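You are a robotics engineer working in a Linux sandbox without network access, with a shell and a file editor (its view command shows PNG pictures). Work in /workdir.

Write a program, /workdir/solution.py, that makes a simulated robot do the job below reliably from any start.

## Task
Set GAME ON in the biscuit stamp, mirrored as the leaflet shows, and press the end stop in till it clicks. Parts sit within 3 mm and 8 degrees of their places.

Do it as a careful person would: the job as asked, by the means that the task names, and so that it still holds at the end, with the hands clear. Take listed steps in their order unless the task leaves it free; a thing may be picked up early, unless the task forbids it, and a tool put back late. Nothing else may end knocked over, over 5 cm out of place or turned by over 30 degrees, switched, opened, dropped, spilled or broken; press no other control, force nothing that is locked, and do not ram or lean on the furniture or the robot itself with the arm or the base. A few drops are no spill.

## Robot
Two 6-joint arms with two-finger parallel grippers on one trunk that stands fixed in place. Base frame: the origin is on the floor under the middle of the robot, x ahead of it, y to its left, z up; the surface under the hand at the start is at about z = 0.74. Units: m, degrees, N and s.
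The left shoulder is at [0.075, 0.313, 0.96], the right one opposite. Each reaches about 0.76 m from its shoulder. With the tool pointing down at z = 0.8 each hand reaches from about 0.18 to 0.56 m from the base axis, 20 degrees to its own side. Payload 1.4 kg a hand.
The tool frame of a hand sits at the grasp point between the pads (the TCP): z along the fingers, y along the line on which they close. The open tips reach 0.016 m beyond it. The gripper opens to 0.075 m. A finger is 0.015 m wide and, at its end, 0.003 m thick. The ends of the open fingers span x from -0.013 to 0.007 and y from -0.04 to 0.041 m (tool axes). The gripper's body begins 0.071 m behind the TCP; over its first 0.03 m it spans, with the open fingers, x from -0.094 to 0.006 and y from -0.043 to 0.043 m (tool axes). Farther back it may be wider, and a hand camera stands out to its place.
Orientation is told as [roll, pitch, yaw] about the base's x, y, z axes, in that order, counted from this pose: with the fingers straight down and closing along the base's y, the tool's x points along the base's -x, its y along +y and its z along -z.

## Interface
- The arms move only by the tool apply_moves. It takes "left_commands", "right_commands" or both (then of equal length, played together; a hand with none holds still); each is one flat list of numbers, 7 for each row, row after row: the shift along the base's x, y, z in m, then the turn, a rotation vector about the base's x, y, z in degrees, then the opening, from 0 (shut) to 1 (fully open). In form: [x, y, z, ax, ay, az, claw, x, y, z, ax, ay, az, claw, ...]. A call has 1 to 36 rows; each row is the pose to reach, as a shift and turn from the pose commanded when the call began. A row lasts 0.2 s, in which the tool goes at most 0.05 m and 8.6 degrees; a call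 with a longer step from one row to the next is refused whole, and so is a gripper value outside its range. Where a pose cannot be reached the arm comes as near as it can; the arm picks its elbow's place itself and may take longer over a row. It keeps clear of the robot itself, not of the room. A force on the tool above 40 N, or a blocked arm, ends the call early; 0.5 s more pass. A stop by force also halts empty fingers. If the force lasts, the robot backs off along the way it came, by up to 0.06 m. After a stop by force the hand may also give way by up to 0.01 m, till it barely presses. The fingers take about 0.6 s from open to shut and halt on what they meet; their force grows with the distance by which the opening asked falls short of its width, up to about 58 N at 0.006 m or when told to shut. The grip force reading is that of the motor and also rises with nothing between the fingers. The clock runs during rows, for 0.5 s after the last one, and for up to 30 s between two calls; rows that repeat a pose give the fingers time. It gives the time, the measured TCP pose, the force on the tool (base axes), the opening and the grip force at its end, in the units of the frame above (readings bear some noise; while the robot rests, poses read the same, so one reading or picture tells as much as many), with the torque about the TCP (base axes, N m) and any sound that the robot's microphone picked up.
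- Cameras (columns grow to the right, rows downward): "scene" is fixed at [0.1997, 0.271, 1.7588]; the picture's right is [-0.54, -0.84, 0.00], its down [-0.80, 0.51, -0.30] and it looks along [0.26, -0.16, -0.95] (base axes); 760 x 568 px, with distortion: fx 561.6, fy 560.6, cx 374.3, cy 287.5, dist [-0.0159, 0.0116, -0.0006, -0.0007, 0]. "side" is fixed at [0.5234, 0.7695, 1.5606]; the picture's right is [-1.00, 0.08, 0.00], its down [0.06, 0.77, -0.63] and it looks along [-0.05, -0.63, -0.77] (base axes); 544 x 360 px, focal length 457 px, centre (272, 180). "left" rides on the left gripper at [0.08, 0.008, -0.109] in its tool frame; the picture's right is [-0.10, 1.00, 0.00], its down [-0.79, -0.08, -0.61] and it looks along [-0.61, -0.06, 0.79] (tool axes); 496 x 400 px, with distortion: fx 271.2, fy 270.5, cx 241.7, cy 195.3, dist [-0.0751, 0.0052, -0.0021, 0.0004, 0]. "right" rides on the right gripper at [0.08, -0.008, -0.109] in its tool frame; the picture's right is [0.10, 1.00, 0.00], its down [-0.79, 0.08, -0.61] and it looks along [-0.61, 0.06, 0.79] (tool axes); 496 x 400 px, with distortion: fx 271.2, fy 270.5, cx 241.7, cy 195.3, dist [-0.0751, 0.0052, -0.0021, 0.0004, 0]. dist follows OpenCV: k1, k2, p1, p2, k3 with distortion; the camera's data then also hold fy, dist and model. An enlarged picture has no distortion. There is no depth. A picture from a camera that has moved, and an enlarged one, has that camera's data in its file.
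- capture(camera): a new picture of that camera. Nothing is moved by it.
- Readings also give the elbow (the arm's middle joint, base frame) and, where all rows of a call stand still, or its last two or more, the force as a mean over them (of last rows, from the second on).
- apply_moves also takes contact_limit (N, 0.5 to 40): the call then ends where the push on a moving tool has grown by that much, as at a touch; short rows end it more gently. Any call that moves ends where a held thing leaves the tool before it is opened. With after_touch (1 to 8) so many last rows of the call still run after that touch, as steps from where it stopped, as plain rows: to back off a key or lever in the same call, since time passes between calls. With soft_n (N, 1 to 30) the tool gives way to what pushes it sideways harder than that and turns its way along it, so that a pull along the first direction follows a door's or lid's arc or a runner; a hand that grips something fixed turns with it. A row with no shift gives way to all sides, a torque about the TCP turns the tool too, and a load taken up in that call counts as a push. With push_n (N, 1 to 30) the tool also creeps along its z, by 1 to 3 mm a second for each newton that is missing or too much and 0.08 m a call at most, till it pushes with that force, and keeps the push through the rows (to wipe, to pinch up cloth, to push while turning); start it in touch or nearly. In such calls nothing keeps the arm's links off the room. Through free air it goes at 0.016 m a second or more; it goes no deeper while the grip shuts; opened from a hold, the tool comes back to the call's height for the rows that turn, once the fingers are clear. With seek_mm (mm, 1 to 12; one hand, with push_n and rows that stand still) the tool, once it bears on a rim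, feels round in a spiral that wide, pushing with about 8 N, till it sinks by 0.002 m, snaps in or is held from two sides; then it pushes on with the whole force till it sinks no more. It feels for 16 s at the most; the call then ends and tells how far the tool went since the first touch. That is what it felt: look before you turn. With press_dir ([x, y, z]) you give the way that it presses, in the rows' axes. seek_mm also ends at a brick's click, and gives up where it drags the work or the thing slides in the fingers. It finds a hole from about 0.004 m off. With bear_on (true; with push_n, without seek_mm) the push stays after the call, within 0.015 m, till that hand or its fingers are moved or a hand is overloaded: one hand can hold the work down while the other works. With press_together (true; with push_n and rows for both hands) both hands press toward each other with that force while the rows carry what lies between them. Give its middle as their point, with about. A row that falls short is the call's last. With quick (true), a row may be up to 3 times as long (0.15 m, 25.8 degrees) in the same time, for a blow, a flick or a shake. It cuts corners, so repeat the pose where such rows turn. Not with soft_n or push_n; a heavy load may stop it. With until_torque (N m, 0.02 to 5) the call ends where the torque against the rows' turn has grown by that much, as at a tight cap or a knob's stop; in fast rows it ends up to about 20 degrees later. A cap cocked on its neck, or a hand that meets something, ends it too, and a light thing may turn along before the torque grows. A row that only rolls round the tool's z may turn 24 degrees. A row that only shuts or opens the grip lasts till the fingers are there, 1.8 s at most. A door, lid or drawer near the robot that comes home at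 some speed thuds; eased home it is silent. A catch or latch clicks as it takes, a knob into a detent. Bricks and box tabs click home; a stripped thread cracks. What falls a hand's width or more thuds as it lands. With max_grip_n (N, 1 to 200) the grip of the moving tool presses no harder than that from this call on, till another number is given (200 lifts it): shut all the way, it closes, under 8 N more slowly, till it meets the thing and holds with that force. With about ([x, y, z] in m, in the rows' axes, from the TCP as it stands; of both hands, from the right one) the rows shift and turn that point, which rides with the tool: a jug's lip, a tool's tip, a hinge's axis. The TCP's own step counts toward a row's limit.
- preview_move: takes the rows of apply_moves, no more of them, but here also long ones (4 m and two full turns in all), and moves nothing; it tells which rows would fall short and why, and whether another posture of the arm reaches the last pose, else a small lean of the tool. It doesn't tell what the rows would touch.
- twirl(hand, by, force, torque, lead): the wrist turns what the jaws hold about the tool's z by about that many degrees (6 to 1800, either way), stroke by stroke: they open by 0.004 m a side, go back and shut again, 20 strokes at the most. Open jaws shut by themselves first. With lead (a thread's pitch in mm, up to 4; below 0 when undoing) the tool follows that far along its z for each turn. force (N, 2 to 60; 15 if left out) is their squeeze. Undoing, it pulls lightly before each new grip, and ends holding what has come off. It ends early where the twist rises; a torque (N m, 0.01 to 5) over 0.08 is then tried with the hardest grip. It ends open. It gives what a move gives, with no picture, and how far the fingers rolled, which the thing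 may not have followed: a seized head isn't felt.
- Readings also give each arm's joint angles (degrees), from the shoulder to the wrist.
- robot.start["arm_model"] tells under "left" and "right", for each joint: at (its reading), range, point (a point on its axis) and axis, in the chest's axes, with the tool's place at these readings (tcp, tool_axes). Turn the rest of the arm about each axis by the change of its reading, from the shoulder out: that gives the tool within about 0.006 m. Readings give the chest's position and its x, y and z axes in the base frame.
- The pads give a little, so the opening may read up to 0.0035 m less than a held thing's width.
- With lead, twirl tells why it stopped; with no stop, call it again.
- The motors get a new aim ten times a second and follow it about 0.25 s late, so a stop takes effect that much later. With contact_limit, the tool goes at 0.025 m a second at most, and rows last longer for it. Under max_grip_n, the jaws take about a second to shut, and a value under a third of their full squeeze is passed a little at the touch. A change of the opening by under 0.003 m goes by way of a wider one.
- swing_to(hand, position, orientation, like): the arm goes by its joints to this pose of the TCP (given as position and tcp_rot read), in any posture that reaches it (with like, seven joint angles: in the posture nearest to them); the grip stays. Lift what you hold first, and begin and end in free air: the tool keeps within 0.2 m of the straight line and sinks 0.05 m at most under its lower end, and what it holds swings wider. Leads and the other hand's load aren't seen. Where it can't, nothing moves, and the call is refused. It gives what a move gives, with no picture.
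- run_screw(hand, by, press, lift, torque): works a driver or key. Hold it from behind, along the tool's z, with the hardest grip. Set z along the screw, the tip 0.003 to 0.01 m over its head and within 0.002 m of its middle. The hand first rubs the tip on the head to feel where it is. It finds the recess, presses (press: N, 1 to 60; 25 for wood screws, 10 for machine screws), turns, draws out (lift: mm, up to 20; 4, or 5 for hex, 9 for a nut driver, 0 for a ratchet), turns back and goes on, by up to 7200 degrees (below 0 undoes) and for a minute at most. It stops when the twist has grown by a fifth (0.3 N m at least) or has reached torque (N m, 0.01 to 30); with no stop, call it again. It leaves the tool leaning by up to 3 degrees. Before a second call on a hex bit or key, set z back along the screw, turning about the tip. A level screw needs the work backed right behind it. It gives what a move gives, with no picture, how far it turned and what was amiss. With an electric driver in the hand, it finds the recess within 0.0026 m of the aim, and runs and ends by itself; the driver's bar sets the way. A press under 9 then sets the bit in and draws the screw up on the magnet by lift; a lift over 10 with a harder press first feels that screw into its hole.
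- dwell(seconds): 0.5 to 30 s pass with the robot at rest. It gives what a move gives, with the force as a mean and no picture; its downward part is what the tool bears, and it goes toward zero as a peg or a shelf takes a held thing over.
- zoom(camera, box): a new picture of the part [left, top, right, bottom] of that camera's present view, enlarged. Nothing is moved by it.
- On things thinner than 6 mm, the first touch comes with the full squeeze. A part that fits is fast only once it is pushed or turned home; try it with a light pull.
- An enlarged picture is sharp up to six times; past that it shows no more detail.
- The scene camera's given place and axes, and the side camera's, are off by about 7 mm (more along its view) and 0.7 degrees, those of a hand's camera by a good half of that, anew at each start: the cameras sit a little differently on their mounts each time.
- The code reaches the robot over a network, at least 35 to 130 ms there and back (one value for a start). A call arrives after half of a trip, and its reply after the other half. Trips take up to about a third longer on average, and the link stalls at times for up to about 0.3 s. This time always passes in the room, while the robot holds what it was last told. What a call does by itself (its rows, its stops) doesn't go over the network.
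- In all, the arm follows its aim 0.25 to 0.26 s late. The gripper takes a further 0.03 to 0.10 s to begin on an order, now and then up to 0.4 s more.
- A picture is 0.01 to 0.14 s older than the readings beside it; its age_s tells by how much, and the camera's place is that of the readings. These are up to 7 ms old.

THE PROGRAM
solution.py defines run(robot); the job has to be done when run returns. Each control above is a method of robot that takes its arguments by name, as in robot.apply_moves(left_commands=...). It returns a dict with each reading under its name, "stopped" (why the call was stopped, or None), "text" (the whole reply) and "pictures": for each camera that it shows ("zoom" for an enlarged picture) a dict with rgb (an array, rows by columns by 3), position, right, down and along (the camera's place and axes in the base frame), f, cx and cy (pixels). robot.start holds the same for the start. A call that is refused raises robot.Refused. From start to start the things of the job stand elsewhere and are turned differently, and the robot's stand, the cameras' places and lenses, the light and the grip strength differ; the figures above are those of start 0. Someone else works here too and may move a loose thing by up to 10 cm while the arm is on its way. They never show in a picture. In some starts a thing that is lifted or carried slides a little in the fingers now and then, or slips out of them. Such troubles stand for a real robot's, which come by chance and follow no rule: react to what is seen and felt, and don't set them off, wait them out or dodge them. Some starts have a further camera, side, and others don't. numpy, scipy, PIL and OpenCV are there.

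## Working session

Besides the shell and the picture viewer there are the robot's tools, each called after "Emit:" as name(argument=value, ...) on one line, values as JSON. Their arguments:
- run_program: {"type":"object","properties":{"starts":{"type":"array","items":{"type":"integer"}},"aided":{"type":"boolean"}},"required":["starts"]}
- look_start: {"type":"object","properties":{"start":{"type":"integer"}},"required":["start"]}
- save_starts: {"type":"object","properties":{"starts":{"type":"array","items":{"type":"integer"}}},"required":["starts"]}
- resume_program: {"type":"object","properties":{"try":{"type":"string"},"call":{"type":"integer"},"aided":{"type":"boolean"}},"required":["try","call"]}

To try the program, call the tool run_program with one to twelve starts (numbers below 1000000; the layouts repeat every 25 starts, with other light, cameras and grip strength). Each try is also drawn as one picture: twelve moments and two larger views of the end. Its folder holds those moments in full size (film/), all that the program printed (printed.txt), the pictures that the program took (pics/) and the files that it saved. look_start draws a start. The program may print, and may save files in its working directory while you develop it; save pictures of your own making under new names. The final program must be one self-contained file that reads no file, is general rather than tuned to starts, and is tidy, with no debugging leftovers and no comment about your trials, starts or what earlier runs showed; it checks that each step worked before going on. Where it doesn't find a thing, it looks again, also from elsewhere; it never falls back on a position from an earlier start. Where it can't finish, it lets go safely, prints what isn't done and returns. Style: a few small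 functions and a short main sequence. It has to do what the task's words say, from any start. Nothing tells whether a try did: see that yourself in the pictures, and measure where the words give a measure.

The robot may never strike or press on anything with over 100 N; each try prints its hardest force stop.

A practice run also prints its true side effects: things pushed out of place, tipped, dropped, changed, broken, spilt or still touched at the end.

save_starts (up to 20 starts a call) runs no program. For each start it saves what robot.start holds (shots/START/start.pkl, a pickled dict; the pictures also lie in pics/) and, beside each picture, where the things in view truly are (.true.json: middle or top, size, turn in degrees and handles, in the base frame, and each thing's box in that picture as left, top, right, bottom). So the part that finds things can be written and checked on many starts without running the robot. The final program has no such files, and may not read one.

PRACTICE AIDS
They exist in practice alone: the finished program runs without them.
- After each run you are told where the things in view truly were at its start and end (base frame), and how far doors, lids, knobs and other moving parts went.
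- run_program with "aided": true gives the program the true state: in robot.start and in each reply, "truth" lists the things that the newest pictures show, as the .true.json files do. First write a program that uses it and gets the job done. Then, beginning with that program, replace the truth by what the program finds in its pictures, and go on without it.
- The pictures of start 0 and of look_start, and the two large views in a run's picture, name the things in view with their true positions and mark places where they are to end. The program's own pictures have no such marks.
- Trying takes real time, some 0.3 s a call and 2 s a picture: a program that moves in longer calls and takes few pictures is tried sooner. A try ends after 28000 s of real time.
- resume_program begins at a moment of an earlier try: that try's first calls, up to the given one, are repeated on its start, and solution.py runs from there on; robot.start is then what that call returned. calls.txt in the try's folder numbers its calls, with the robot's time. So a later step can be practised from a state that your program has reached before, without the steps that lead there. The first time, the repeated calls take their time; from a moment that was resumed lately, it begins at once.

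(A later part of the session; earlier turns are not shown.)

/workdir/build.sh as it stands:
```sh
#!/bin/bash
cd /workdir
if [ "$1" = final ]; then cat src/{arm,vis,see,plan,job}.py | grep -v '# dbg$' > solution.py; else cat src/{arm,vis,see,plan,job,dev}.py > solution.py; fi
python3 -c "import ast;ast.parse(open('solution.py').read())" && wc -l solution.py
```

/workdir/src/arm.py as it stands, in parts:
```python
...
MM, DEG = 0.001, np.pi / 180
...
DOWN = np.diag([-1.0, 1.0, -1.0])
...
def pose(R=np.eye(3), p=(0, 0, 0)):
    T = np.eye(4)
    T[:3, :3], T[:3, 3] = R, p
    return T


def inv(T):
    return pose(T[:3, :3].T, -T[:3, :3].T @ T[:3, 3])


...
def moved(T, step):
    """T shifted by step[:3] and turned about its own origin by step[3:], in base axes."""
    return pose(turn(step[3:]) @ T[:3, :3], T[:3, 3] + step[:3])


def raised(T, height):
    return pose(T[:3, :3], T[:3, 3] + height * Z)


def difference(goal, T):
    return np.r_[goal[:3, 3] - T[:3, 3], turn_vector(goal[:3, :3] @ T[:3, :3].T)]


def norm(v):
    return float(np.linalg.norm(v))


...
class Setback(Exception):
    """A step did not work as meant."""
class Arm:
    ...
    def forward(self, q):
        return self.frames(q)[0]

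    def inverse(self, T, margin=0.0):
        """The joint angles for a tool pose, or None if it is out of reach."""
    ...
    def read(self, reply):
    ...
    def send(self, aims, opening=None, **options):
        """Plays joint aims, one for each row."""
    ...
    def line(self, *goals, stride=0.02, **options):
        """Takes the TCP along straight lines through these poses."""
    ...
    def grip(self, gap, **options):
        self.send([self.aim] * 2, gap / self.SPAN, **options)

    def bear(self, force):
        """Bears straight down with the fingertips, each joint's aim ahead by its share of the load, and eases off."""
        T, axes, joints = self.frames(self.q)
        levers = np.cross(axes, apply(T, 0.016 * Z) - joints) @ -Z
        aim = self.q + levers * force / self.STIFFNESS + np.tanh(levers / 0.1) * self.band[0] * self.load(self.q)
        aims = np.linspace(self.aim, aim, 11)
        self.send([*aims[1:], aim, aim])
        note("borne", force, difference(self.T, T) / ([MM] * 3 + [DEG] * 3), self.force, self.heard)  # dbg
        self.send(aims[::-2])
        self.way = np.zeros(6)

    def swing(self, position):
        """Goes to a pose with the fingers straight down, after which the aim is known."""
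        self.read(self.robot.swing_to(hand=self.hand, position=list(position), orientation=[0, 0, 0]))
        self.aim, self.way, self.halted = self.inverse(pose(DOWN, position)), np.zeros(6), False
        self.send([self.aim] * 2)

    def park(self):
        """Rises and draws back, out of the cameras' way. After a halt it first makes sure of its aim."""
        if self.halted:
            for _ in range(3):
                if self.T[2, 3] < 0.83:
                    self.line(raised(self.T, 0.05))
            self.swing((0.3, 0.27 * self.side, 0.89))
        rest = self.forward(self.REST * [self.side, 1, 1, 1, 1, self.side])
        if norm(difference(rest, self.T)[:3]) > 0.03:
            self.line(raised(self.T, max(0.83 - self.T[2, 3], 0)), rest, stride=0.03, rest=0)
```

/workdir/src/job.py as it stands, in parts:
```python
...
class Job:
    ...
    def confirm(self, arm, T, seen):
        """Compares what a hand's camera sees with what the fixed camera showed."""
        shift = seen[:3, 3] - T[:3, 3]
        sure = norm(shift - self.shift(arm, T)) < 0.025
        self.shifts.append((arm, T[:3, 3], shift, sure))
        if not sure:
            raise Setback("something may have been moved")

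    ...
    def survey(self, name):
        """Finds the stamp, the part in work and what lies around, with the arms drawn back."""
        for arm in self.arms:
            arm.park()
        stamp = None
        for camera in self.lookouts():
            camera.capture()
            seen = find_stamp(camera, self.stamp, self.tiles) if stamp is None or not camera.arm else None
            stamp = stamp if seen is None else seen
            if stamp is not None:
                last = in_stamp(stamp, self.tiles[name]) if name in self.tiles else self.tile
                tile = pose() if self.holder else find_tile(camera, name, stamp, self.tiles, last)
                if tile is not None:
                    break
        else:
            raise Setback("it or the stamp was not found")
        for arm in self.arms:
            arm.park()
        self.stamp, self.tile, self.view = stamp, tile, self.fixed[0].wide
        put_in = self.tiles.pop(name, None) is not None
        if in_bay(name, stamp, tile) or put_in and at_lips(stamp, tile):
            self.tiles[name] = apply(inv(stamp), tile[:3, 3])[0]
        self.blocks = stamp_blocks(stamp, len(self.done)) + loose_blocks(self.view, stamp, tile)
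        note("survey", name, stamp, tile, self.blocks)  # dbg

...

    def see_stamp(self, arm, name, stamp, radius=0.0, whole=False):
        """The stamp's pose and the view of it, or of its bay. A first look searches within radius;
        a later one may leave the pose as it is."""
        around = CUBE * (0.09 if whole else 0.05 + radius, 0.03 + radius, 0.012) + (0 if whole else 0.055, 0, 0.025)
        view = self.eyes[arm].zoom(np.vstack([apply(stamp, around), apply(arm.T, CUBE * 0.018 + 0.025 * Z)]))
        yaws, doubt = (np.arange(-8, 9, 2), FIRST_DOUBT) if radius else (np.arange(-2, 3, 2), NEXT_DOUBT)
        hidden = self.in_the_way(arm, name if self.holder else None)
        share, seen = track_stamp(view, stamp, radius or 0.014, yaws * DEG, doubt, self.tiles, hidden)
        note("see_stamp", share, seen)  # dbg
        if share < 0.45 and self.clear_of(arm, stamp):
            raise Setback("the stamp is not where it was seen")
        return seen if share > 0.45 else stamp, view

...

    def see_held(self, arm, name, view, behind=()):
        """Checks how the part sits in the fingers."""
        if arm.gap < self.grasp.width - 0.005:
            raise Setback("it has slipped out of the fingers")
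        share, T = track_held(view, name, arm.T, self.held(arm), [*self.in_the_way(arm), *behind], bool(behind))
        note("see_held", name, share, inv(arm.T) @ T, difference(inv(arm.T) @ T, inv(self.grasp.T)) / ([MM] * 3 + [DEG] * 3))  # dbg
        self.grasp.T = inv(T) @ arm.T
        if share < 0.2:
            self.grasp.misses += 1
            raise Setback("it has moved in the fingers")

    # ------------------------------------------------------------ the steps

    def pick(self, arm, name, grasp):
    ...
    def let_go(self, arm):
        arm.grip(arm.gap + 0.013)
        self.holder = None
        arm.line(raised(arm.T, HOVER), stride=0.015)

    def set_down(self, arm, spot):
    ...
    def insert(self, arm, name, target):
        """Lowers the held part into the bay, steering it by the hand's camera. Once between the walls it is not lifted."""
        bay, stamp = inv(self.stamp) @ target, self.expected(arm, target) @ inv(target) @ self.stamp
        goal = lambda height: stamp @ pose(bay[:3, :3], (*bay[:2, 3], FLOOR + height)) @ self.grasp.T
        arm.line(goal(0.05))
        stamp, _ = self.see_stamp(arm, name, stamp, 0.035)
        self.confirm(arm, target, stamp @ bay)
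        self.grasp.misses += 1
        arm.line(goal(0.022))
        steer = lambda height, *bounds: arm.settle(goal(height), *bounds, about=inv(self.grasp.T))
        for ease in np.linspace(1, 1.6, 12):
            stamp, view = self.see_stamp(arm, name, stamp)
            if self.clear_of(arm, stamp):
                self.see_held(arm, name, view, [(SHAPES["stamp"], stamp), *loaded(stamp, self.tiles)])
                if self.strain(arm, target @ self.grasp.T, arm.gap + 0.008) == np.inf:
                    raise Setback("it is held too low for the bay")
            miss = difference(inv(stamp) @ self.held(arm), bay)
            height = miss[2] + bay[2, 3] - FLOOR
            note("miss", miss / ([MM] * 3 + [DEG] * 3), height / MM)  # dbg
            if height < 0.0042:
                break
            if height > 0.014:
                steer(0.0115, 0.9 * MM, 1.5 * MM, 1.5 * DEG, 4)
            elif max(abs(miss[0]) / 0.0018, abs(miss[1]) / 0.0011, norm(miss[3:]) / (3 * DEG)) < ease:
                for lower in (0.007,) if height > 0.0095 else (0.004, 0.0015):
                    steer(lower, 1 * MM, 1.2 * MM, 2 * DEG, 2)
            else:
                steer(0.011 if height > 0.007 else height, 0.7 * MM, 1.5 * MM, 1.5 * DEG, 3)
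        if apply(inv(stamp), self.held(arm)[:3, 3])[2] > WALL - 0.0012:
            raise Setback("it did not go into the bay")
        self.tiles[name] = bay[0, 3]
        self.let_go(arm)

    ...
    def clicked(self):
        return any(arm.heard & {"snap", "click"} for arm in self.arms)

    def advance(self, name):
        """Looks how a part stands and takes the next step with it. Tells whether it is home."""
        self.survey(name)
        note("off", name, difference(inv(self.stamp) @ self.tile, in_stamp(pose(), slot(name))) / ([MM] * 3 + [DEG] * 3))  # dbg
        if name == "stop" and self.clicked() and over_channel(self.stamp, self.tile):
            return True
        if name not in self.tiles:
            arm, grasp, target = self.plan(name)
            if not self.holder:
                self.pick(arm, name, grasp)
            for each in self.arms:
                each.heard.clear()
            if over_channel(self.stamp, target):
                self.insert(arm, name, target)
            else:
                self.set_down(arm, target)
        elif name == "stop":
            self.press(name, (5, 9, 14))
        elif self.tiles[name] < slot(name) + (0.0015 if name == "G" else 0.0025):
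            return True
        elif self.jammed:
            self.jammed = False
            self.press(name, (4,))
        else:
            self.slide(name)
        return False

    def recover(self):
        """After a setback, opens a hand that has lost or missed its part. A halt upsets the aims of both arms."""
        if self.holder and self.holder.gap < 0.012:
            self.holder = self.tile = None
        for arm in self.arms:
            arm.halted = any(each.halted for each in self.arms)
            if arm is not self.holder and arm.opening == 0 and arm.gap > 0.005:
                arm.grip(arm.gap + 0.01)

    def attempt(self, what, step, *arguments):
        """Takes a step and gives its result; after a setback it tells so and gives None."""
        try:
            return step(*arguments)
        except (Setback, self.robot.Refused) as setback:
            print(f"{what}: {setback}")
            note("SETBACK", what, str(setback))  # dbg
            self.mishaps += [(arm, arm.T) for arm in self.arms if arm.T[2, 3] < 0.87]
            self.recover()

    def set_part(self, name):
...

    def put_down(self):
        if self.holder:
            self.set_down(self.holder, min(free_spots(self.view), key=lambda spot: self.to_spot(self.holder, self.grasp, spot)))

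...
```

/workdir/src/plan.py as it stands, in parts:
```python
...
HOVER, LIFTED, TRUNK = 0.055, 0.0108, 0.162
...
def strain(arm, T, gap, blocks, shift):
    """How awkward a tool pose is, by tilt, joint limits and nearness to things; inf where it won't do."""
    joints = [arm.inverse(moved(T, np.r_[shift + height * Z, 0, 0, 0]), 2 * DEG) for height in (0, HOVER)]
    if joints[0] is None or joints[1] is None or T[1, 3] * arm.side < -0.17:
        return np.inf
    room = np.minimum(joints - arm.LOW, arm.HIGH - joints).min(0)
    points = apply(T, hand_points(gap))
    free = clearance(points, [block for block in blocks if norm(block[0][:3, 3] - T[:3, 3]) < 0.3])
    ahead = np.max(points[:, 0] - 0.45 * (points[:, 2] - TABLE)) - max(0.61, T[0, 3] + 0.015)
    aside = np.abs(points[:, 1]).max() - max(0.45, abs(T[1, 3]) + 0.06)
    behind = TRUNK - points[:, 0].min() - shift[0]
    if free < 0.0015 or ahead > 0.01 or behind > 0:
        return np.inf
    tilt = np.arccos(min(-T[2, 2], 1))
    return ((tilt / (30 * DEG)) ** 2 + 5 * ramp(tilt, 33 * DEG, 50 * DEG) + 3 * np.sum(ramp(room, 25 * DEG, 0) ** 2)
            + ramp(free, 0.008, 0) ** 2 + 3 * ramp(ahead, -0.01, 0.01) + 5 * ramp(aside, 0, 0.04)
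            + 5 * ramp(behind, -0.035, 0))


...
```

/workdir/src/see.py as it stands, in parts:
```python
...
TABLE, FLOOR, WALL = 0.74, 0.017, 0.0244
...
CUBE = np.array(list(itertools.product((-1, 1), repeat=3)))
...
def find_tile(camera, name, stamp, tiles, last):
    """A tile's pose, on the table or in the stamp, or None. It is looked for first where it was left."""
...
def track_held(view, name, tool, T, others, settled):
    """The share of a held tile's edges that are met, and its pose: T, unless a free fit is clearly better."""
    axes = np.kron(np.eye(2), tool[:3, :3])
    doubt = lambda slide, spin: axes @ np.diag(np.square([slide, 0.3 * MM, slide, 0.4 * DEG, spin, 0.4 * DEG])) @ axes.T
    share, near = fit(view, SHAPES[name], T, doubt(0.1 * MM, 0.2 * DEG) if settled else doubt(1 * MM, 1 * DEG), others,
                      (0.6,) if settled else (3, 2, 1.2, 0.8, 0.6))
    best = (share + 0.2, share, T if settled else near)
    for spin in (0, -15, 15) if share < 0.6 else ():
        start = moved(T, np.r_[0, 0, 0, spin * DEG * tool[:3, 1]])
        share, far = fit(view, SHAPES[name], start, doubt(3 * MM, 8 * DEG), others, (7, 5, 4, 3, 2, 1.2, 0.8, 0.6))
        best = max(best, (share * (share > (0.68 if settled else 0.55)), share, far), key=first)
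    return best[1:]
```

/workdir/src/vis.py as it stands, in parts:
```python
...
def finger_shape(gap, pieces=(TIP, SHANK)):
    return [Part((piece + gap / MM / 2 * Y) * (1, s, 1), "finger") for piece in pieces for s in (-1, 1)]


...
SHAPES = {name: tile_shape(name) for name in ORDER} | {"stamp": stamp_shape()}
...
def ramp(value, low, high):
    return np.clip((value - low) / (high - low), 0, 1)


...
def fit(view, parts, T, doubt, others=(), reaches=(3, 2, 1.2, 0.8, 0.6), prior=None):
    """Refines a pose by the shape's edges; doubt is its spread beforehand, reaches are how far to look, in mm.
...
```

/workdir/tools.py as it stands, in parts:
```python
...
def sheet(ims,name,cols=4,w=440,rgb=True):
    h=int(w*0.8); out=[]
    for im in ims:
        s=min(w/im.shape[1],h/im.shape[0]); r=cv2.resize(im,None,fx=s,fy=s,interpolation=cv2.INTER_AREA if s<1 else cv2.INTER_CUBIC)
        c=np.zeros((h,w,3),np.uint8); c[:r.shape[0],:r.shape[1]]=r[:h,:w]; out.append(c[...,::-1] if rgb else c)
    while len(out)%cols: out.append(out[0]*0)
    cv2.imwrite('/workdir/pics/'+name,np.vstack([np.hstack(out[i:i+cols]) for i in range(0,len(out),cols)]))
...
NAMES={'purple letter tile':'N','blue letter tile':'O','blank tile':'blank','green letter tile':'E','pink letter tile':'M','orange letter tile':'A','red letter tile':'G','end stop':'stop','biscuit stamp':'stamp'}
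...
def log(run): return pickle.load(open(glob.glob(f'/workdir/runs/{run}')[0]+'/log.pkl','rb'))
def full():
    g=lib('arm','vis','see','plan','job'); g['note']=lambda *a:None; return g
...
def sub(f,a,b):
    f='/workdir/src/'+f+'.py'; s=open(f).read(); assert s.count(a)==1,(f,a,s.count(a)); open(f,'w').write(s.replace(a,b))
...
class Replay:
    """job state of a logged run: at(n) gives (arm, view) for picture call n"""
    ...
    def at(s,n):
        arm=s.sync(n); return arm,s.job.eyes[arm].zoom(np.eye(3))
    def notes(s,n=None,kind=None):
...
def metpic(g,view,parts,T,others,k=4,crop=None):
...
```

View /workdir/runs/016_start75/film.png

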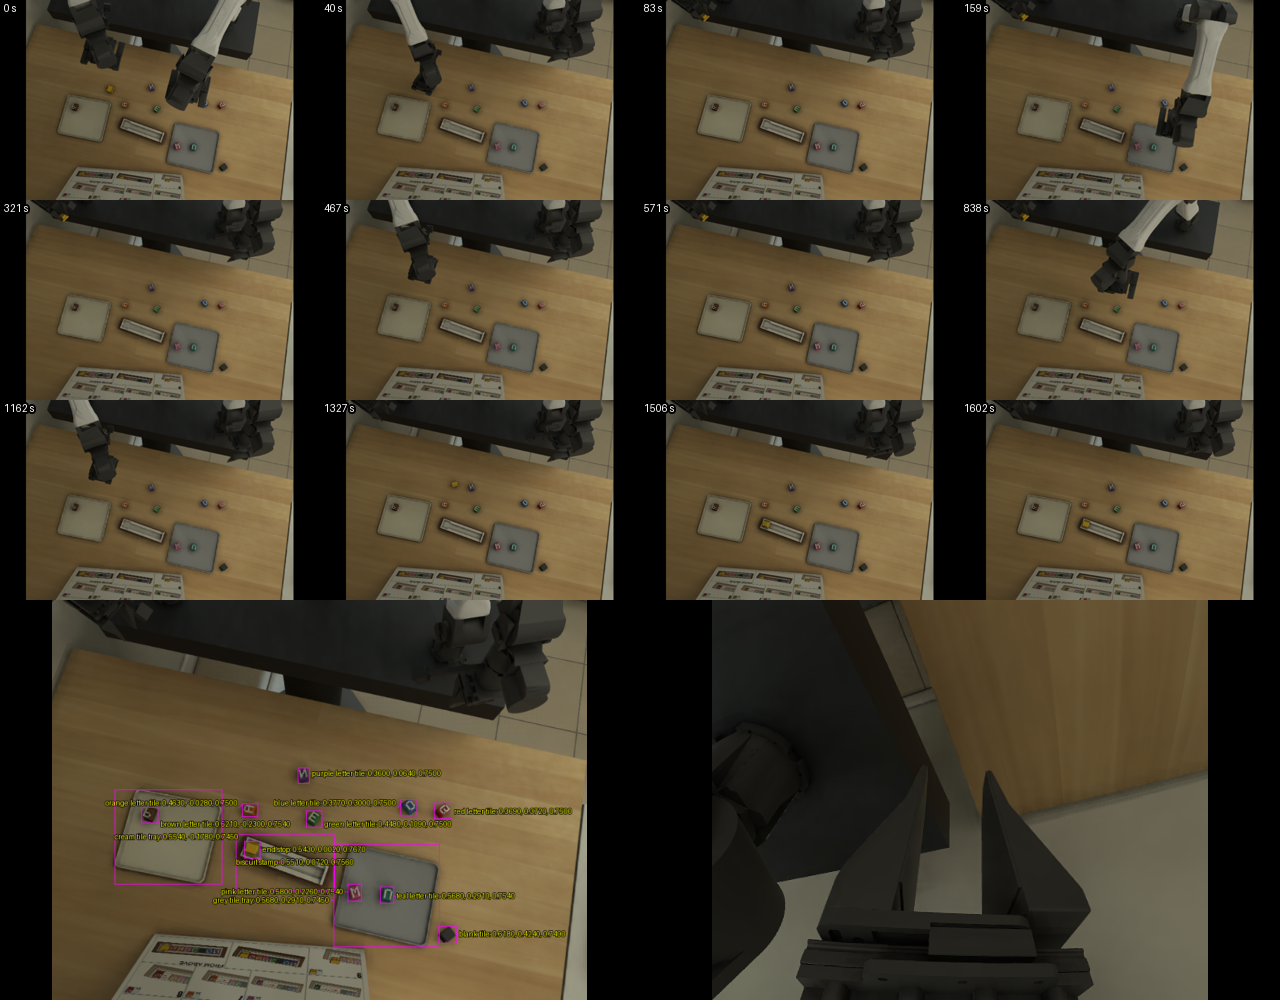

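```bash
cd /workdir; export OMP_NUM_THREADS=1; cat > v5.py <<'E'
from tools import *
import sys
g=full(); globals().update(g); ims=[]; Rs={}
for a in sys.argv[1:]:
    run,n=a.split(':'); n=int(n); R=Rs.setdefault(run,None) or Replay(g,run); Rs[run]=R
    arm,view=R.at(n); x=R.notes(n,'see_held')[0]; name=x[2]; T=arm.T@x[4]
    st=[(SHAPES['stamp'],y[3]) for y in R.notes(n,'see_stamp')]
    im=metpic(g,view,SHAPES[name],T,[(finger_shape(arm.gap),arm.T)]+st,k=5,crop=CUBE*(0.016,0.02,0.012)+0.009*Z); cv2.putText(im,'%d %.2f'%(n,x[3]),(10,40),0,1.3,(255,255,255),3); ims.append(im)
sheet(ims,'a.png',3,640)
E
python3 v5.py 016_start75:323 016_start75:328 016_start75:332 014_start50:687 014_start50:692 014_start50:694
```

```text
(no output)
```

View /workdir/pics/a.png

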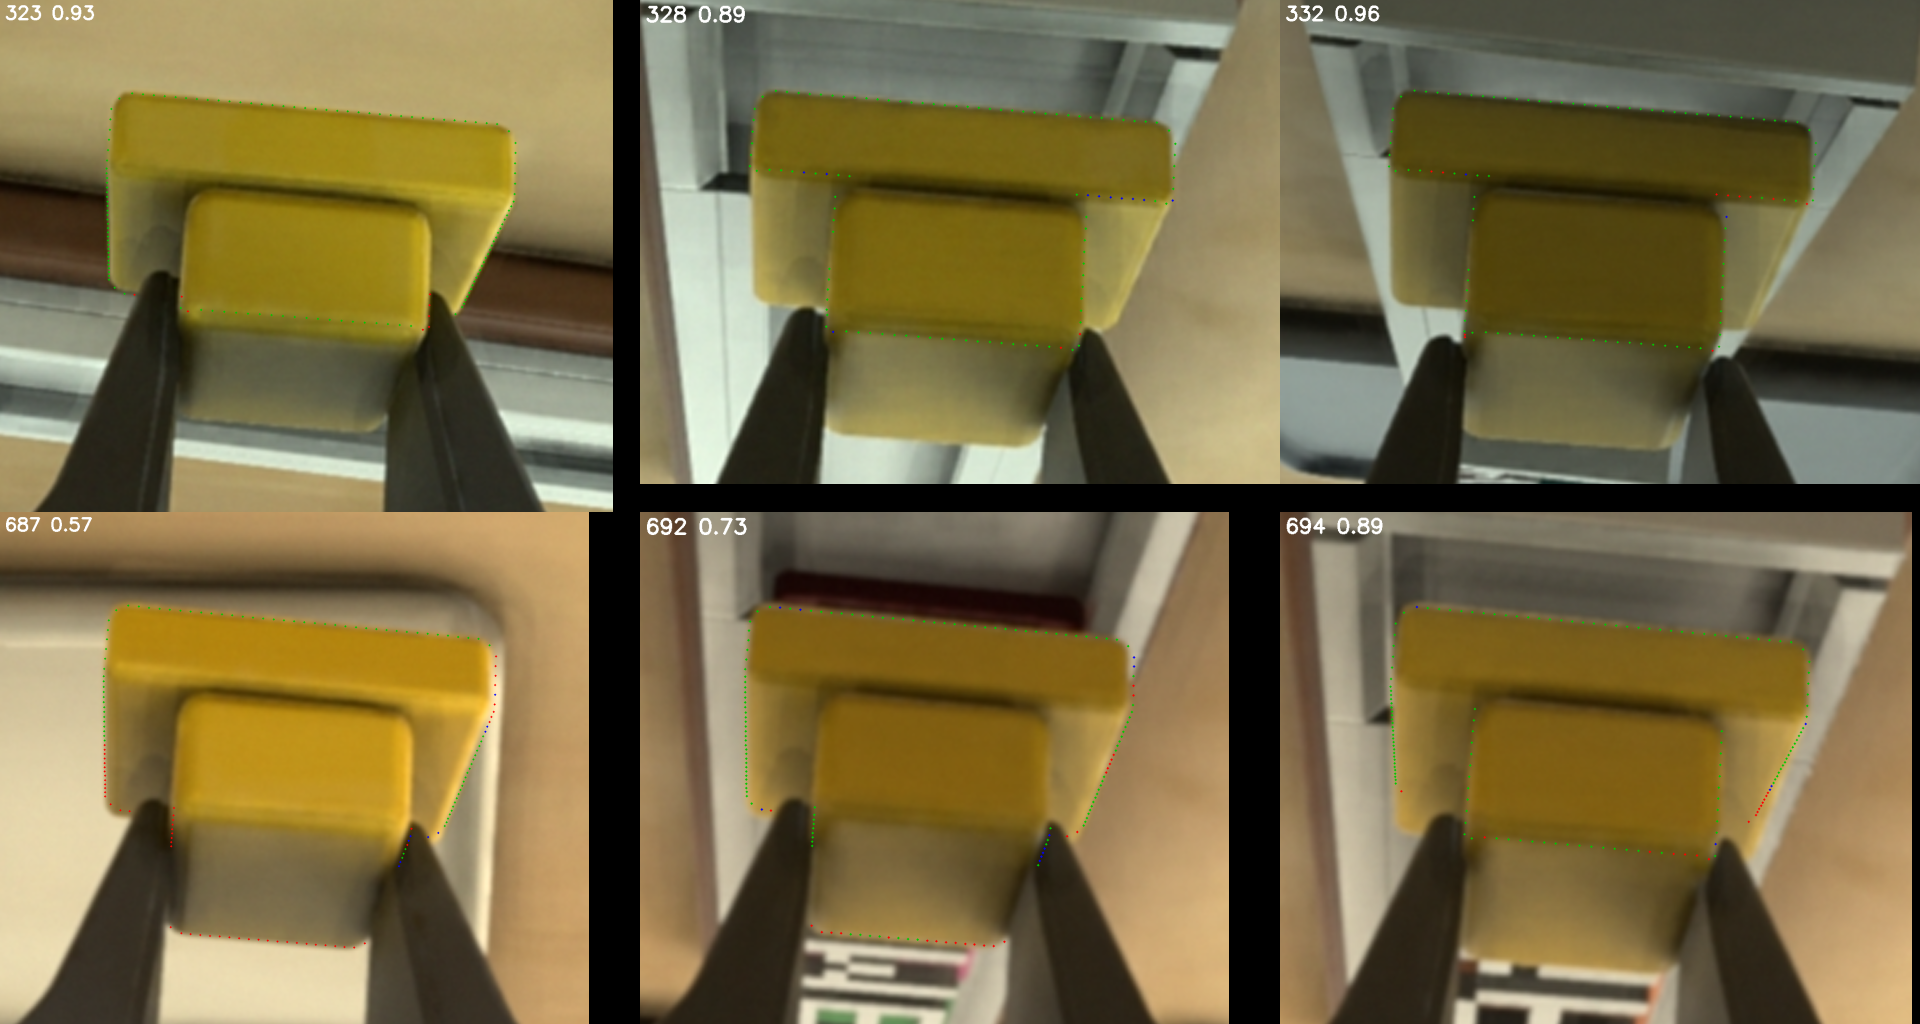

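```bash
cd /workdir; export OMP_NUM_THREADS=1; cat > hb.py <<'E'
from tools import *
import sys,glob
from multiprocessing import Pool
g=full(); globals().update(g)
def events(run):
    out=[]; n=0; prev=None; tilt={}; lasttilt=None; rep=None
    for e in log(run):
        if e[0]!='note':
            n=e[1]
            if e[0]=='zoom':
                for t in e[3].get('truth',[]): tilt[(n,NAMES.get(t['name']))]=t['tilt']
            continue
        x=e[1]
        if x[0]=='closing': prev=None
        if x[0]=='see_held':
            if prev is not None: out.append((n,x[1],x[2],x[4],prev,tilt.get((prev[0],x[1])),tilt.get((n,x[1]))))
            prev=(n,x[3])
    return out
def job(run):
    R=None; out=[]
    for n,name,share,d,prev,t0,t1 in events(run):
        if np.abs(d).max()<0.01 and share>0.45: continue
        R=R or Replay(g,run); arm,view=R.at(n); st=R.notes(n,'see_stamp')[0][3]
        others=[(finger_shape(arm.gap),arm.T),(SHAPES['stamp'],st)]; T=arm.T@prev[1]; tool=arm.T
        axes = np.kron(np.eye(2), tool[:3, :3])
        doubt = lambda slide, spin: axes @ np.diag(np.square([slide, 0.3 * MM, slide, 0.4 * DEG, spin, 0.4 * DEG])) @ axes.T
        s=''
        for dd,re_ in ((doubt(.1*MM,.2*DEG),(.6,)),(doubt(3*MM,.3*DEG),(7,5,4,3,2,1.2,.8,.6))):
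            sh,F=fit(view,SHAPES[name],T,dd,others,re_); s+=' %.2f%s'%(sh,(difference(inv(tool)@F,prev[1])/([MM]*3+[DEG]*3))[[0,2,4]].round(1))
        sh,F=track_held(view,name,tool,T,others,True)
        out.append('%s:%d %s tilt %s->%s  was %.2f %s | fixed,shift:%s | now %.2f %s'%(run[2:],n,name,t0,t1,share,d[[0,2,4]].round(1),s,sh,(difference(inv(tool)@F,prev[1])/([MM]*3+[DEG]*3))[[0,2,4]].round(1)))
    return out
if __name__=='__main__':
    runs=[os.path.basename(d) for p in sys.argv[1:] for d in sorted(glob.glob(f'runs/{p}*'))]
    for r in Pool(2).map(job,runs): 
        for l in r: print(l)
E
python3 hb.py 012 014 016
```

```text
2_start25:567 stop tilt 1->1  was 0.83 [ 1.2  2.7 -2.9] | fixed,shift: 0.02[ 0.  0. -0.] 0.76[ 2.   2.1 -0. ] | now 0.83 [ 1.2  2.7 -2.9]
2_start25:614 stop tilt 3->2  was 0.87 [ 0.9  3.4 -2.6] | fixed,shift: 0.02[-0. -0.  0.] 0.71[ 1.8  2.2 -0. ] | now 0.87 [ 0.9  3.4 -2.6]
2_start27:30 N tilt 0->1  was 0.77 [ 0.4  2.3 -1.4] | fixed,shift: 0.03[-0.  0. -0.] 0.77[ 0.4  2.8 -0.1] | now 0.77 [ 0.4  2.3 -1.4]
2_start27:34 N tilt 1->0  was 0.67 [-0.4  0.8 -2.4] | fixed,shift: 0.40[ 0.1  0.  -0. ] 0.70[-1.   2.8 -0.1] | now 0.40 [0. 0. 0.]
2_start27:36 N tilt 0->2  was 0.80 [0.7 0.1 1.9] | fixed,shift: 0.49[ 0.  0. -0.] 0.74[ 0.9 -1.   0.1] | now 0.80 [0.7 0.1 1.9]
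2_start27:98 N tilt 2->1  was 0.84 [0.6 3.6 1.1] | fixed,shift: 0.07[ 0.  0. -0.] 0.81[0.6 3.2 0.1] | now 0.84 [0.6 3.6 1.1]
2_start27:192 N tilt 0->6  was 0.68 [-0.8  2.3 -6.6] | fixed,shift: 0.06[-0. -0.  0.] 0.45[ 1.7  2.6 -0. ] | now 0.06 [0. 0. 0.]
2_start27:266 N tilt 1->3  was 0.69 [-0.8  1.2 -3. ] | fixed,shift: 0.24[-0. -0. -0.] 0.45[ 0.8  0.5 -0. ] | now 0.69 [-0.8  1.2 -3. ]
2_start29:178 blank tilt 0->2  was 0.81 [ 1.2  2.  17.1] | fixed,shift: 0.58[ 0.1  0.1 -0. ] 0.81[-0.4  1.3 -0. ] | now 0.81 [ 1.2  2.  17.1]
2_start29:381 A tilt 1->4  was 0.89 [-0.5  0.2 -4. ] | fixed,shift: 0.33[ 0.  0. -0.] 0.68[-0.7  1.9 -0. ] | now 0.89 [-0.5  0.2 -4. ]
2_start33:256 E tilt 1->4  was 0.92 [-0.5  0.8 -3.7] | fixed,shift: 0.08[ 0.  0. -0.] 0.56[-0.2  1.6 -0. ] | now 0.92 [-0.5  0.8 -3.7]
2_start33:523 G tilt 0->3  was 0.83 [-0.3  1.3 -2.7] | fixed,shift: 0.04[ 0.  0. -0.] 0.62[-0.4  2.3 -0.1] | now 0.83 [-0.3  1.3 -2.7]
2_start34:227 E tilt 1->1  was 0.91 [ 0.4  1.4 -1.8] | fixed,shift: 0.07[-0.  0.  0.] 0.89[ 0.7  1.8 -0. ] | now 0.91 [ 0.4  1.4 -1.8]
2_start34:360 A tilt 1->2  was 0.02 [ 0. -0.  0.] | fixed,shift: 0.02[-0. -0.  0.] 0.42[  7.5 -14.4   0. ] | now 0.02 [0. 0. 0.]
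2_start34:540 stop tilt 0->3  was 0.78 [ 0.9  2.1 -2.4] | fixed,shift: 0.20[-0.  0.  0.] 0.42[-2.1  2.6 -0. ] | now 0.70 [-0.9  4.3 12.2]
2_start35:393 blank tilt 2->1  was 0.57 [  1.7  -6.1 -29. ] | fixed,shift: 0.31[-0. -0.  0.] 0.32[-1.8  2.  -0. ] | now 0.31 [-0.  0.  0.]
2_start35:429 blank tilt 3->1  was 0.69 [ 0.9 -2.8 -7.1] | fixed,shift: 0.43[-0.  0. -0.] 0.57[ 0. -0. -0.] | now 0.69 [ 0.9 -2.8 -7.1]
2_start35:490 blank tilt 1->10  was 0.35 [ 0. -0.  0.] | fixed,shift: 0.35[0. 0. 0.] 0.33[ 0.4 -0.5  0. ] | now 0.35 [ 0. -0.  0.]
2_start35:492 blank tilt 10->9  was 0.37 [ 0. -0.  0.] | fixed,shift: 0.37[-0. -0.  0.] 0.38[ 0.  -0.1  0. ] | now 0.37 [ 0. -0.  0.]
4_start50:546 A tilt 0->5  was 0.64 [-0.   0.9 -3.6] | fixed,shift: 0.06[ 0.  0. -0.] 0.77[ 0.7  0.9 -0. ] | now 0.06 [ 0. -0.  0.]
4_start50:633 G tilt 0->2  was 0.66 [ 0.1  1.6 -2.3] | fixed,shift: 0.04[ 0.  0. -0.] 0.68[ 0.5  1.9 -0. ] | now 0.04 [0. 0. 0.]
4_start50:694 stop tilt 2->2  was 0.89 [0.5 1.7 7.3] | fixed,shift: 0.54[-0.1 -0.   0. ] 0.61[-1.1  2.3 -0. ] | now 0.89 [0.5 1.7 7.3]
4_start50:739 stop tilt 1->3  was 0.91 [-0.4  4.  -4.1] | fixed,shift: 0.02[0. 0. 0.] 0.80[ 0.3  3.8 -0. ] | now 0.91 [-0.4  4.  -4.1]
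4_start54:203 blank tilt 1->1  was 0.64 [  0.5  -3.1 -11.5] | fixed,shift: 0.39[-0.  0. -0.] 0.41[-0.4  0.5  0. ] | now 0.39 [-0. -0.  0.]
4_start56:297 M tilt 0->6  was 0.72 [-0.9  2.  -6.6] | fixed,shift: 0.03[-0. -0.  0.] 0.48[-0.5  2.6 -0. ] | now 0.72 [-0.9  2.  -6.6]
4_start56:418 A tilt 0->2  was 0.73 [ 0.1  1.7 -1.5] | fixed,shift: 0.02[0. 0. 0.] 0.72[ 0.3  1.8 -0.1] | now 0.73 [ 0.1  1.7 -1.5]
4_start58:497 G tilt 0->4  was 0.57 [-0.3  0.8 -4.3] | fixed,shift: 0.07[ 0.  0. -0.] 0.66[ 0.5  1.2 -0. ] | now 0.07 [-0. -0.  0.]
4_start58:563 stop tilt 1->4  was 0.73 [0.5 0.7 0.4] | fixed,shift: 0.04[ 0.  0. -0.] 0.70[ 0.4  0.8 -0. ] | now 0.73 [0.5 0.7 0.4]
4_start60:131 O tilt 1->3  was 0.76 [-0.7  1.6 -3.4] | fixed,shift: 0.35[ 0.  0. -0.] 0.36[-0.   1.9 -0. ] | now 0.76 [-0.7  1.6 -3.4]
4_start60:201 blank tilt 1->4  was 0.77 [-0.5 -0.8 -7.6] | fixed,shift: 0.08[-0. -0. -0.] 0.62[-3.1  5.3 -0.1] | now 0.77 [-0.5 -0.8 -7.6]
4_start60:212 blank tilt 4->5  was 0.62 [ -0.3  -0.  -19.1] | fixed,shift: 0.34[-0. -0.  0.] 0.38[-0.2  0.2  0. ] | now 0.34 [0. 0. 0.]
4_start60:548 G tilt 0->9  was 0.98 [-1.1  1.6 -7.1] | fixed,shift: 0.26[ 0.  0. -0.] 0.43[ 1.7  1.2 -0. ] | now 0.98 [-1.1  1.6 -7.1]
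4_start60:631 stop tilt 0->4  was 0.92 [ 0.9 -2.3 -3.9] | fixed,shift: 0.51[ 0.1  0.  -0. ] 0.85[ 1.2 -2.1 -0. ] | now 0.92 [ 0.9 -2.3 -3.9]
4_start61:172 blank tilt 1->1  was 0.41 [-0. -0.  0.] | fixed,shift: 0.41[ 0.  0. -0.] 0.46[-0.1  0.2 -0. ] | now 0.41 [ 0. -0.  0.]
4_start61:235 E tilt 0->2  was 0.87 [-0.  -0.2 -2.1] | fixed,shift: 0.58[ 0. -0. -0.] 0.53[ 0.7 -0.3 -0.1] | now 0.87 [-0.  -0.2 -2.1]
6_start50:27 stop tilt 0->1  was 0.88 [ 0.6  2.8 -0. ] | fixed,shift: 0.02[ 0.  0. -0.] 0.88[0.6 2.8 0. ] | now 0.88 [ 0.6  2.8 -0. ]
6_start75:328 stop tilt 1->0  was 0.89 [ 3.   3.1 10.6] | fixed,shift: 0.04[ 0.  0. -0.] 0.72[ 1.1  2.6 -0. ] | now 0.89 [ 3.   3.1 10.6]
6_start75:332 stop tilt 0->12  was 0.96 [1.5 1.6 0.7] | fixed,shift: 0.05[-0.  0.  0.] 0.94[1.5 1.3 0. ] | now 0.96 [1.5 1.6 0.7]
```

```bash
cd /workdir; export OMP_NUM_THREADS=1; python3 - <<'E'
from tools import sub
s=open('src/see.py').read()
i=s.index('    best = (share + 0.2, share, T if settled else near)')
s=s[:i]+'''    best = (share + 0.15, share, T if settled else near)
    for spin, spread in ((0, 0.5), (0, 5), (-8, 5), (8, 5)) if share < 0.6 else ():
        start = moved(T, np.r_[0, 0, 0, spin * DEG * tool[:3, 1]])
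        share, far = fit(view, SHAPES[name], start, doubt(3 * MM, spread * DEG), others, (7, 5, 4, 3, 2, 1.2, 0.8, 0.6))
        unlikely = norm(difference(far, T) / np.repeat([14 * MM, 16 * DEG], 3)) ** 2
        best = max(best, (share * (share > 0.55) - unlikely, share, far), key=first)
    return best[1:]
'''
s=s.replace('and its pose: T, unless a free fit is clearly better.','and its pose: T, unless it has clearly slid or turned.')
open('src/see.py','w').write(s)
E
python3 hb.py 012 014 016 | sed 's/| fixed.*| now/now/'
```

```text
2_start25:567 stop tilt 1->1  was 0.83 [ 1.2  2.7 -2.9] now 0.85 [ 1.2  2.7 -3. ]
2_start25:614 stop tilt 3->2  was 0.87 [ 0.9  3.4 -2.6] now 0.87 [ 0.9  3.4 -2.7]
2_start27:30 N tilt 0->1  was 0.77 [ 0.4  2.3 -1.4] now 0.77 [ 0.4  2.3 -1.5]
2_start27:34 N tilt 1->0  was 0.67 [-0.4  0.8 -2.4] now 0.71 [-1.   2.7 -0.3]
2_start27:36 N tilt 0->2  was 0.80 [0.7 0.1 1.9] now 0.80 [0.7 0.  1.8]
2_start27:98 N tilt 2->1  was 0.84 [0.6 3.6 1.1] now 0.83 [0.5 3.3 0.2]
2_start27:192 N tilt 0->6  was 0.68 [-0.8  2.3 -6.6] now 0.68 [-0.7  2.3 -6.7]
2_start27:266 N tilt 1->3  was 0.69 [-0.8  1.2 -3. ] now 0.68 [-0.9  1.4 -2.9]
2_start29:178 blank tilt 0->2  was 0.81 [ 1.2  2.  17.1] now 0.79 [-0.4  1.3 -0. ]
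2_start29:381 A tilt 1->4  was 0.89 [-0.5  0.2 -4. ] now 0.89 [-0.6  0.6 -3.3]
2_start33:256 E tilt 1->4  was 0.92 [-0.5  0.8 -3.7] now 0.92 [-0.6  1.1 -3.3]
2_start33:523 G tilt 0->3  was 0.83 [-0.3  1.3 -2.7] now 0.83 [-0.3  1.4 -2.6]
2_start34:227 E tilt 1->1  was 0.91 [ 0.4  1.4 -1.8] now 0.91 [ 0.7  1.8 -0.1]
2_start34:360 A tilt 1->2  was 0.02 [ 0. -0.  0.] now 0.02 [0. 0. 0.]
2_start34:540 stop tilt 0->3  was 0.78 [ 0.9  2.1 -2.4] now 0.20 [0. 0. 0.]
2_start35:393 blank tilt 2->1  was 0.57 [  1.7  -6.1 -29. ] now 0.31 [-0.  0.  0.]
2_start35:429 blank tilt 3->1  was 0.69 [ 0.9 -2.8 -7.1] now 0.43 [-0.  0.  0.]
2_start35:490 blank tilt 1->10  was 0.35 [ 0. -0.  0.] now 0.35 [ 0. -0.  0.]
2_start35:492 blank tilt 10->9  was 0.37 [ 0. -0.  0.] now 0.37 [ 0. -0.  0.]
4_start50:546 A tilt 0->5  was 0.64 [-0.   0.9 -3.6] now 0.77 [ 0.7  0.9 -0. ]
4_start50:633 G tilt 0->2  was 0.66 [ 0.1  1.6 -2.3] now 0.68 [ 0.5  1.9 -0.1]
4_start50:694 stop tilt 2->2  was 0.89 [0.5 1.7 7.3] now 0.81 [-1.6  2.5 -2.2]
4_start50:739 stop tilt 1->3  was 0.91 [-0.4  4.  -4.1] now 0.82 [ 0.3  3.8 -0.1]
4_start54:203 blank tilt 1->1  was 0.64 [  0.5  -3.1 -11.5] now 0.39 [-0. -0.  0.]
4_start56:297 M tilt 0->6  was 0.72 [-0.9  2.  -6.6] now 0.72 [-1.   2.2 -6.4]
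4_start56:418 A tilt 0->2  was 0.73 [ 0.1  1.7 -1.5] now 0.73 [ 0.3  1.8 -0.2]
4_start58:497 G tilt 0->4  was 0.57 [-0.3  0.8 -4.3] now 0.66 [ 0.5  1.2 -0. ]
4_start58:563 stop tilt 1->4  was 0.73 [0.5 0.7 0.4] now 0.71 [0.6 0.6 0.8]
4_start60:131 O tilt 1->3  was 0.76 [-0.7  1.6 -3.4] now 0.76 [-0.7  1.5 -3.4]
4_start60:201 blank tilt 1->4  was 0.77 [-0.5 -0.8 -7.6] now 0.75 [-1.6  1.8 -4.3]
4_start60:212 blank tilt 4->5  was 0.62 [ -0.3  -0.  -19.1] now 0.34 [0. 0. 0.]
4_start60:548 G tilt 0->9  was 0.98 [-1.1  1.6 -7.1] now 0.98 [-1.1  1.6 -7.1]
4_start60:631 stop tilt 0->4  was 0.92 [ 0.9 -2.3 -3.9] now 0.89 [ 1.2 -2.1  0.1]
4_start61:172 blank tilt 1->1  was 0.41 [-0. -0.  0.] now 0.41 [ 0. -0.  0.]
4_start61:235 E tilt 0->2  was 0.87 [-0.  -0.2 -2.1] now 0.87 [-0.1 -0.2 -2. ]
6_start50:27 stop tilt 0->1  was 0.88 [ 0.6  2.8 -0. ] now 0.88 [0.6 2.8 0. ]
6_start75:328 stop tilt 1->0  was 0.89 [ 3.   3.1 10.6] now 0.92 [1.2 2.6 0.1]
6_start75:332 stop tilt 0->12  was 0.96 [1.5 1.6 0.7] now 0.95 [1.5 1.3 0. ]
```

```bash
cd /workdir; export OMP_NUM_THREADS=1; python3 - <<'E'
from tools import sub
s=open('src/arm.py').read()
i=s.index('    def park(self):')
s=s[:i]+'''    def rise(self):
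        """Goes up clear of the things on the table. After a halt it then makes sure of its aim."""
        for _ in range(3):
            if self.T[2, 3] < 0.815:
                self.line(raised(self.T, 0.83 - self.T[2, 3]), stride=0.015)
        if self.halted:
            self.swing((0.3, 0.27 * self.side, 0.89))

    def park(self):
        """Draws back, out of the cameras' way."""
        rest = self.forward(self.REST * [self.side, 1, 1, 1, 1, self.side])
        if norm(difference(rest, self.T)[:3]) > 0.03:
            self.line(raised(self.T, max(0.83 - self.T[2, 3], 0)), rest, stride=0.03, rest=0)
'''
open('src/arm.py','w').write(s)
sub('arm','''    def bear(self, force):''','''    def release(self):
        """Takes back any push that is left in the joints, then opens wider than a tile's foot."""
        eased = self.q + np.clip(self.aim - self.q, -0.5 * self.band[1], 0.5 * self.band[0])
        self.send(np.linspace(self.aim, eased, 4)[1:])
        self.way = np.zeros(6)
        self.grip(max(self.gap, 0.022) + 0.013)

    def bear(self, force):''')
sub('job','''        arm.grip(arm.gap + 0.013)
        self.holder = None
        arm.line(raised(arm.T, HOVER), stride=0.015)
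''','''        arm.release()
        self.holder = None
        arm.rise()
''')
s=open('src/job.py').read()
i=s.index('    def recover(self):'); j=s.index('    def attempt(')
s=s[:i]+s[j:]
s=s.replace('''    def advance(self, name):
        """Looks how a part stands and takes the next step with it. Tells whether it is home."""
        self.survey(name)
''','''    def recover(self):
        """Opens a hand that has missed, lost or clicked in its part, and lifts both. A halt upsets the aims of both."""
        if self.holder and (self.holder.gap < 0.012 or self.clicked()):
            self.holder = self.tile = None
        halted = any(arm.halted for arm in self.arms)
        for arm in self.arms:
            arm.halted = halted
            if arm is not self.holder and arm.opening == 0 and arm.gap > 0.005:
                arm.release()
            arm.rise()

    def advance(self, name):
        """Looks how a part stands and takes the next step with it. Tells whether it is home."""
        self.recover()
        if not self.holder:
            self.survey(name)
''')
open('src/job.py','w').write(s)
sub('job','''if arm.T[2, 3] < 0.87]
            self.recover()
''','''if arm.T[2, 3] < 0.87]
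''')
sub('job','''    def put_down(self):
        if self.holder:''','''    def put_down(self):
        self.recover()
        if self.holder:''')
sub('job','tile = pose() if self.holder else find_tile(camera, name, stamp, self.tiles, last)','tile = find_tile(camera, name, stamp, self.tiles, last)')
sub('job','''            if not self.holder:
                self.pick(arm, name, grasp)
            for each in self.arms:
                each.heard.clear()
''','''            for each in self.arms:
                each.heard.clear()
            if not self.holder:
                self.pick(arm, name, grasp)
''')
sub('job','''        arm.line(goal(0.05))
        stamp, _ = self.see_stamp(arm, name, stamp, 0.035)
        self.confirm(arm, target, stamp @ bay)
        self.grasp.misses += 1
''','''        self.grasp.misses += 1
        arm.line(goal(0.05))
        stamp, _ = self.see_stamp(arm, name, stamp, 0.035)
        self.confirm(arm, target, stamp @ bay)
''')
sub('job','            if height < 0.0042:\n','            if height < 0.0042 or self.clicked():\n')
sub('job','''[2] > WALL - 0.0012:
''','''[2] > WALL - 0.0012 and not self.clicked():
''')
sub('job','raise Setback("it is held too low for the bay")','raise Setback("it cannot reach the bay as it is held")')
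sub('plan','''    room = np.minimum(joints - arm.LOW, arm.HIGH - joints).min(0)
''','''    room = np.minimum(joints - arm.LOW, arm.HIGH - joints).min(0)
    farther = pose(T[:3, :3], T[:3, 3] + shift + 0.03 * (T[:3, 3] - arm.base) * (1, 1, 0) + HOVER * Z)
''')
sub('plan','''            + 5 * ramp(behind, -0.035, 0))''','''            + 5 * ramp(behind, -0.035, 0) + 2 * (arm.inverse(farther) is None))''')
E
./build.sh; cat t4.py | head -30
```

```text
1357 solution.py
from tools import *
import time,json,glob,sys
g=lib('arm','vis','see','plan','job'); g['note']=lambda *a:None; globals().update(g)
class R: pass
for s in range(12):
    r=R(); r.start=pickle.load(open(f'shots/{s}/start.pkl','rb')); job=Job(r)
    th={}
    for f in glob.glob(f'shots/{s}/pics/*.true.json'):
        for t in json.load(open(f))['things']: th[NAMES.get(t['name'],t['name'])]=pose(turn(t['yaw']*DEG*Z),[*t['centre'][:2],t['foot_top_z'][0]])
    job.stamp=th['stamp']; job.view=job.fixed[0].wide; out=[]; t0=time.time()
    for k,n in enumerate(ORDER):
        if n not in th: continue
        job.tile=th[n]; job.blocks=stamp_blocks(job.stamp,k)+[(T,(0,0),.025,.017) for m,T in th.items() if m in ORDER[k+1:] or 'letter' in m]
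        rec=[]; g['note']=lambda *a:rec.append(a)
        try:
            arm,gr,T=job.plan(n); out.append(f"{n}:{arm.hand[0]}{'x' if gr.endwise else 'y'}{np.arccos(-gr.T[2,2])/DEG:.0f}{'' if over_channel(job.stamp,T) else '*'}({rec[-1][2]:.1f})")
        except Setback as e: out.append(n+':FAIL')
    print(s,' '.join(out),round(time.time()-t0))
```

```bash
cd /workdir; export OMP_NUM_THREADS=1; python3 - <<'E'
from tools import sub
sub('job','''        if not self.holder:
            self.survey(name)
''','''        self.survey(name)
''')
sub('job','tile = find_tile(camera, name, stamp, self.tiles, last)','tile = pose() if self.holder else find_tile(camera, name, stamp, self.tiles, last)')
sub('job','''        self.grasp.misses += 1
        arm.line(goal(0.05))
        stamp, _ = self.see_stamp(arm, name, stamp, 0.035)
        self.confirm(arm, target, stamp @ bay)
''','''        self.grasp.misses += 1
        arm.line(goal(0.05))
        stamp, _ = self.see_stamp(arm, name, stamp, 0.035)
        self.confirm(arm, target, stamp @ bay)
''')
sub('arm','''        """Draws back, out of the cameras' way."""
        rest = self.forward(self.REST * [self.side, 1, 1, 1, 1, self.side])
''','''        """Draws back, out of the cameras' way. A hand that holds something stays over the table."""
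        rest = self.forward(self.REST * [self.side, 1, 1, 1, 1, self.side])
        if self.opening == 0 and self.gap > 0.012:
            rest = pose(DOWN, (0.3, 0.32 * self.side, 0.835))
''')
E
./build.sh; python3 t4.py
```

```text
1358 solution.py
0 N:lx30(2.3) O:lx30(2.3) blank:ly35*(9.1) E:lx30(2.3) M:ly20*(5.1) A:lx30(2.3) G:lx5*(4.4) stop:ry35(6.6) 8
1 N:ry10(0.3) O:ly0(0.0) blank:lx30(3.5) E:rx25*(3.2) M:ly0(0.0) A:ry10(0.4) G:ly10(0.2) stop:rx35*(5.5) 5
2 N:ly20(1.2) O:lx30(2.4) blank:ly20(0.9) E:lx15*(2.8) M:ly25*(4.9) A:lx20(1.4) G:ly15(0.5) stop:ry0*(2.5) 5
3 N:rx35(8.2) O:lx0*(2.4) blank:ry25(1.4) E:ry30(2.1) M:rx10(0.6) A:ry0*(2.4) G:ly0*(2.4) stop:ry10(0.6) 8
4 N:rx15(0.8) O:ry5(0.1) blank:ly0*(2.1) E:rx30(2.3) M:ry30(2.0) A:rx5(0.4) G:ly0*(2.1) stop:ry10(0.4) 6
5 N:ry25(1.7) O:ly15(0.8) blank:lx15(1.5) E:lx50*(17.1) M:ly35(4.2) A:rx10(0.5) G:ly15(0.5) stop:ry25(1.7) 5
6 N:ly35(3.9) O:ly15(0.7) blank:ly15(0.5) E:rx0*(2.1) M:ly15(0.5) A:ry30(2.0) G:ry20(1.0) stop:ry10(0.5) 4
7 N:ly20(1.3) O:ly20(1.3) blank:lx30(3.3) E:ry15*(3.0) M:ly20(2.4) A:rx0*(2.6) G:ly20(1.3) stop:ry20(1.2) 7
8 N:ly5(0.2) O:ly15(3.7) blank:ly25(1.4) E:rx15(0.8) M:ly5(3.0) A:ry35(3.9) G:ly15*(3.6) stop:ly15(0.5) 4
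9 N:rx25(2.2) O:lx30(2.7) blank:ly30(2.0) E:lx30(2.3) M:lx30(2.7) A:ry35(4.4) G:lx15(0.9) stop:ly20(0.9) 4
10 N:ry0(0.0) O:ly30*(3.3) blank:lx15(2.5) E:rx0(0.5) M:lx20*(2.9) A:rx5(0.4) G:lx0(0.3) stop:ry0(0.5) 5
11 N:rx25(2.6) O:ly10(0.4) blank:ly5(0.2) E:ry0(0.0) M:ry0(0.0) A:rx35*(4.6) G:ly0*(2.0) stop:ry10(0.6) 4
```

```bash
cd /workdir; rm -rf src_old; cp -r src src_old
```

```text
(no output)
```

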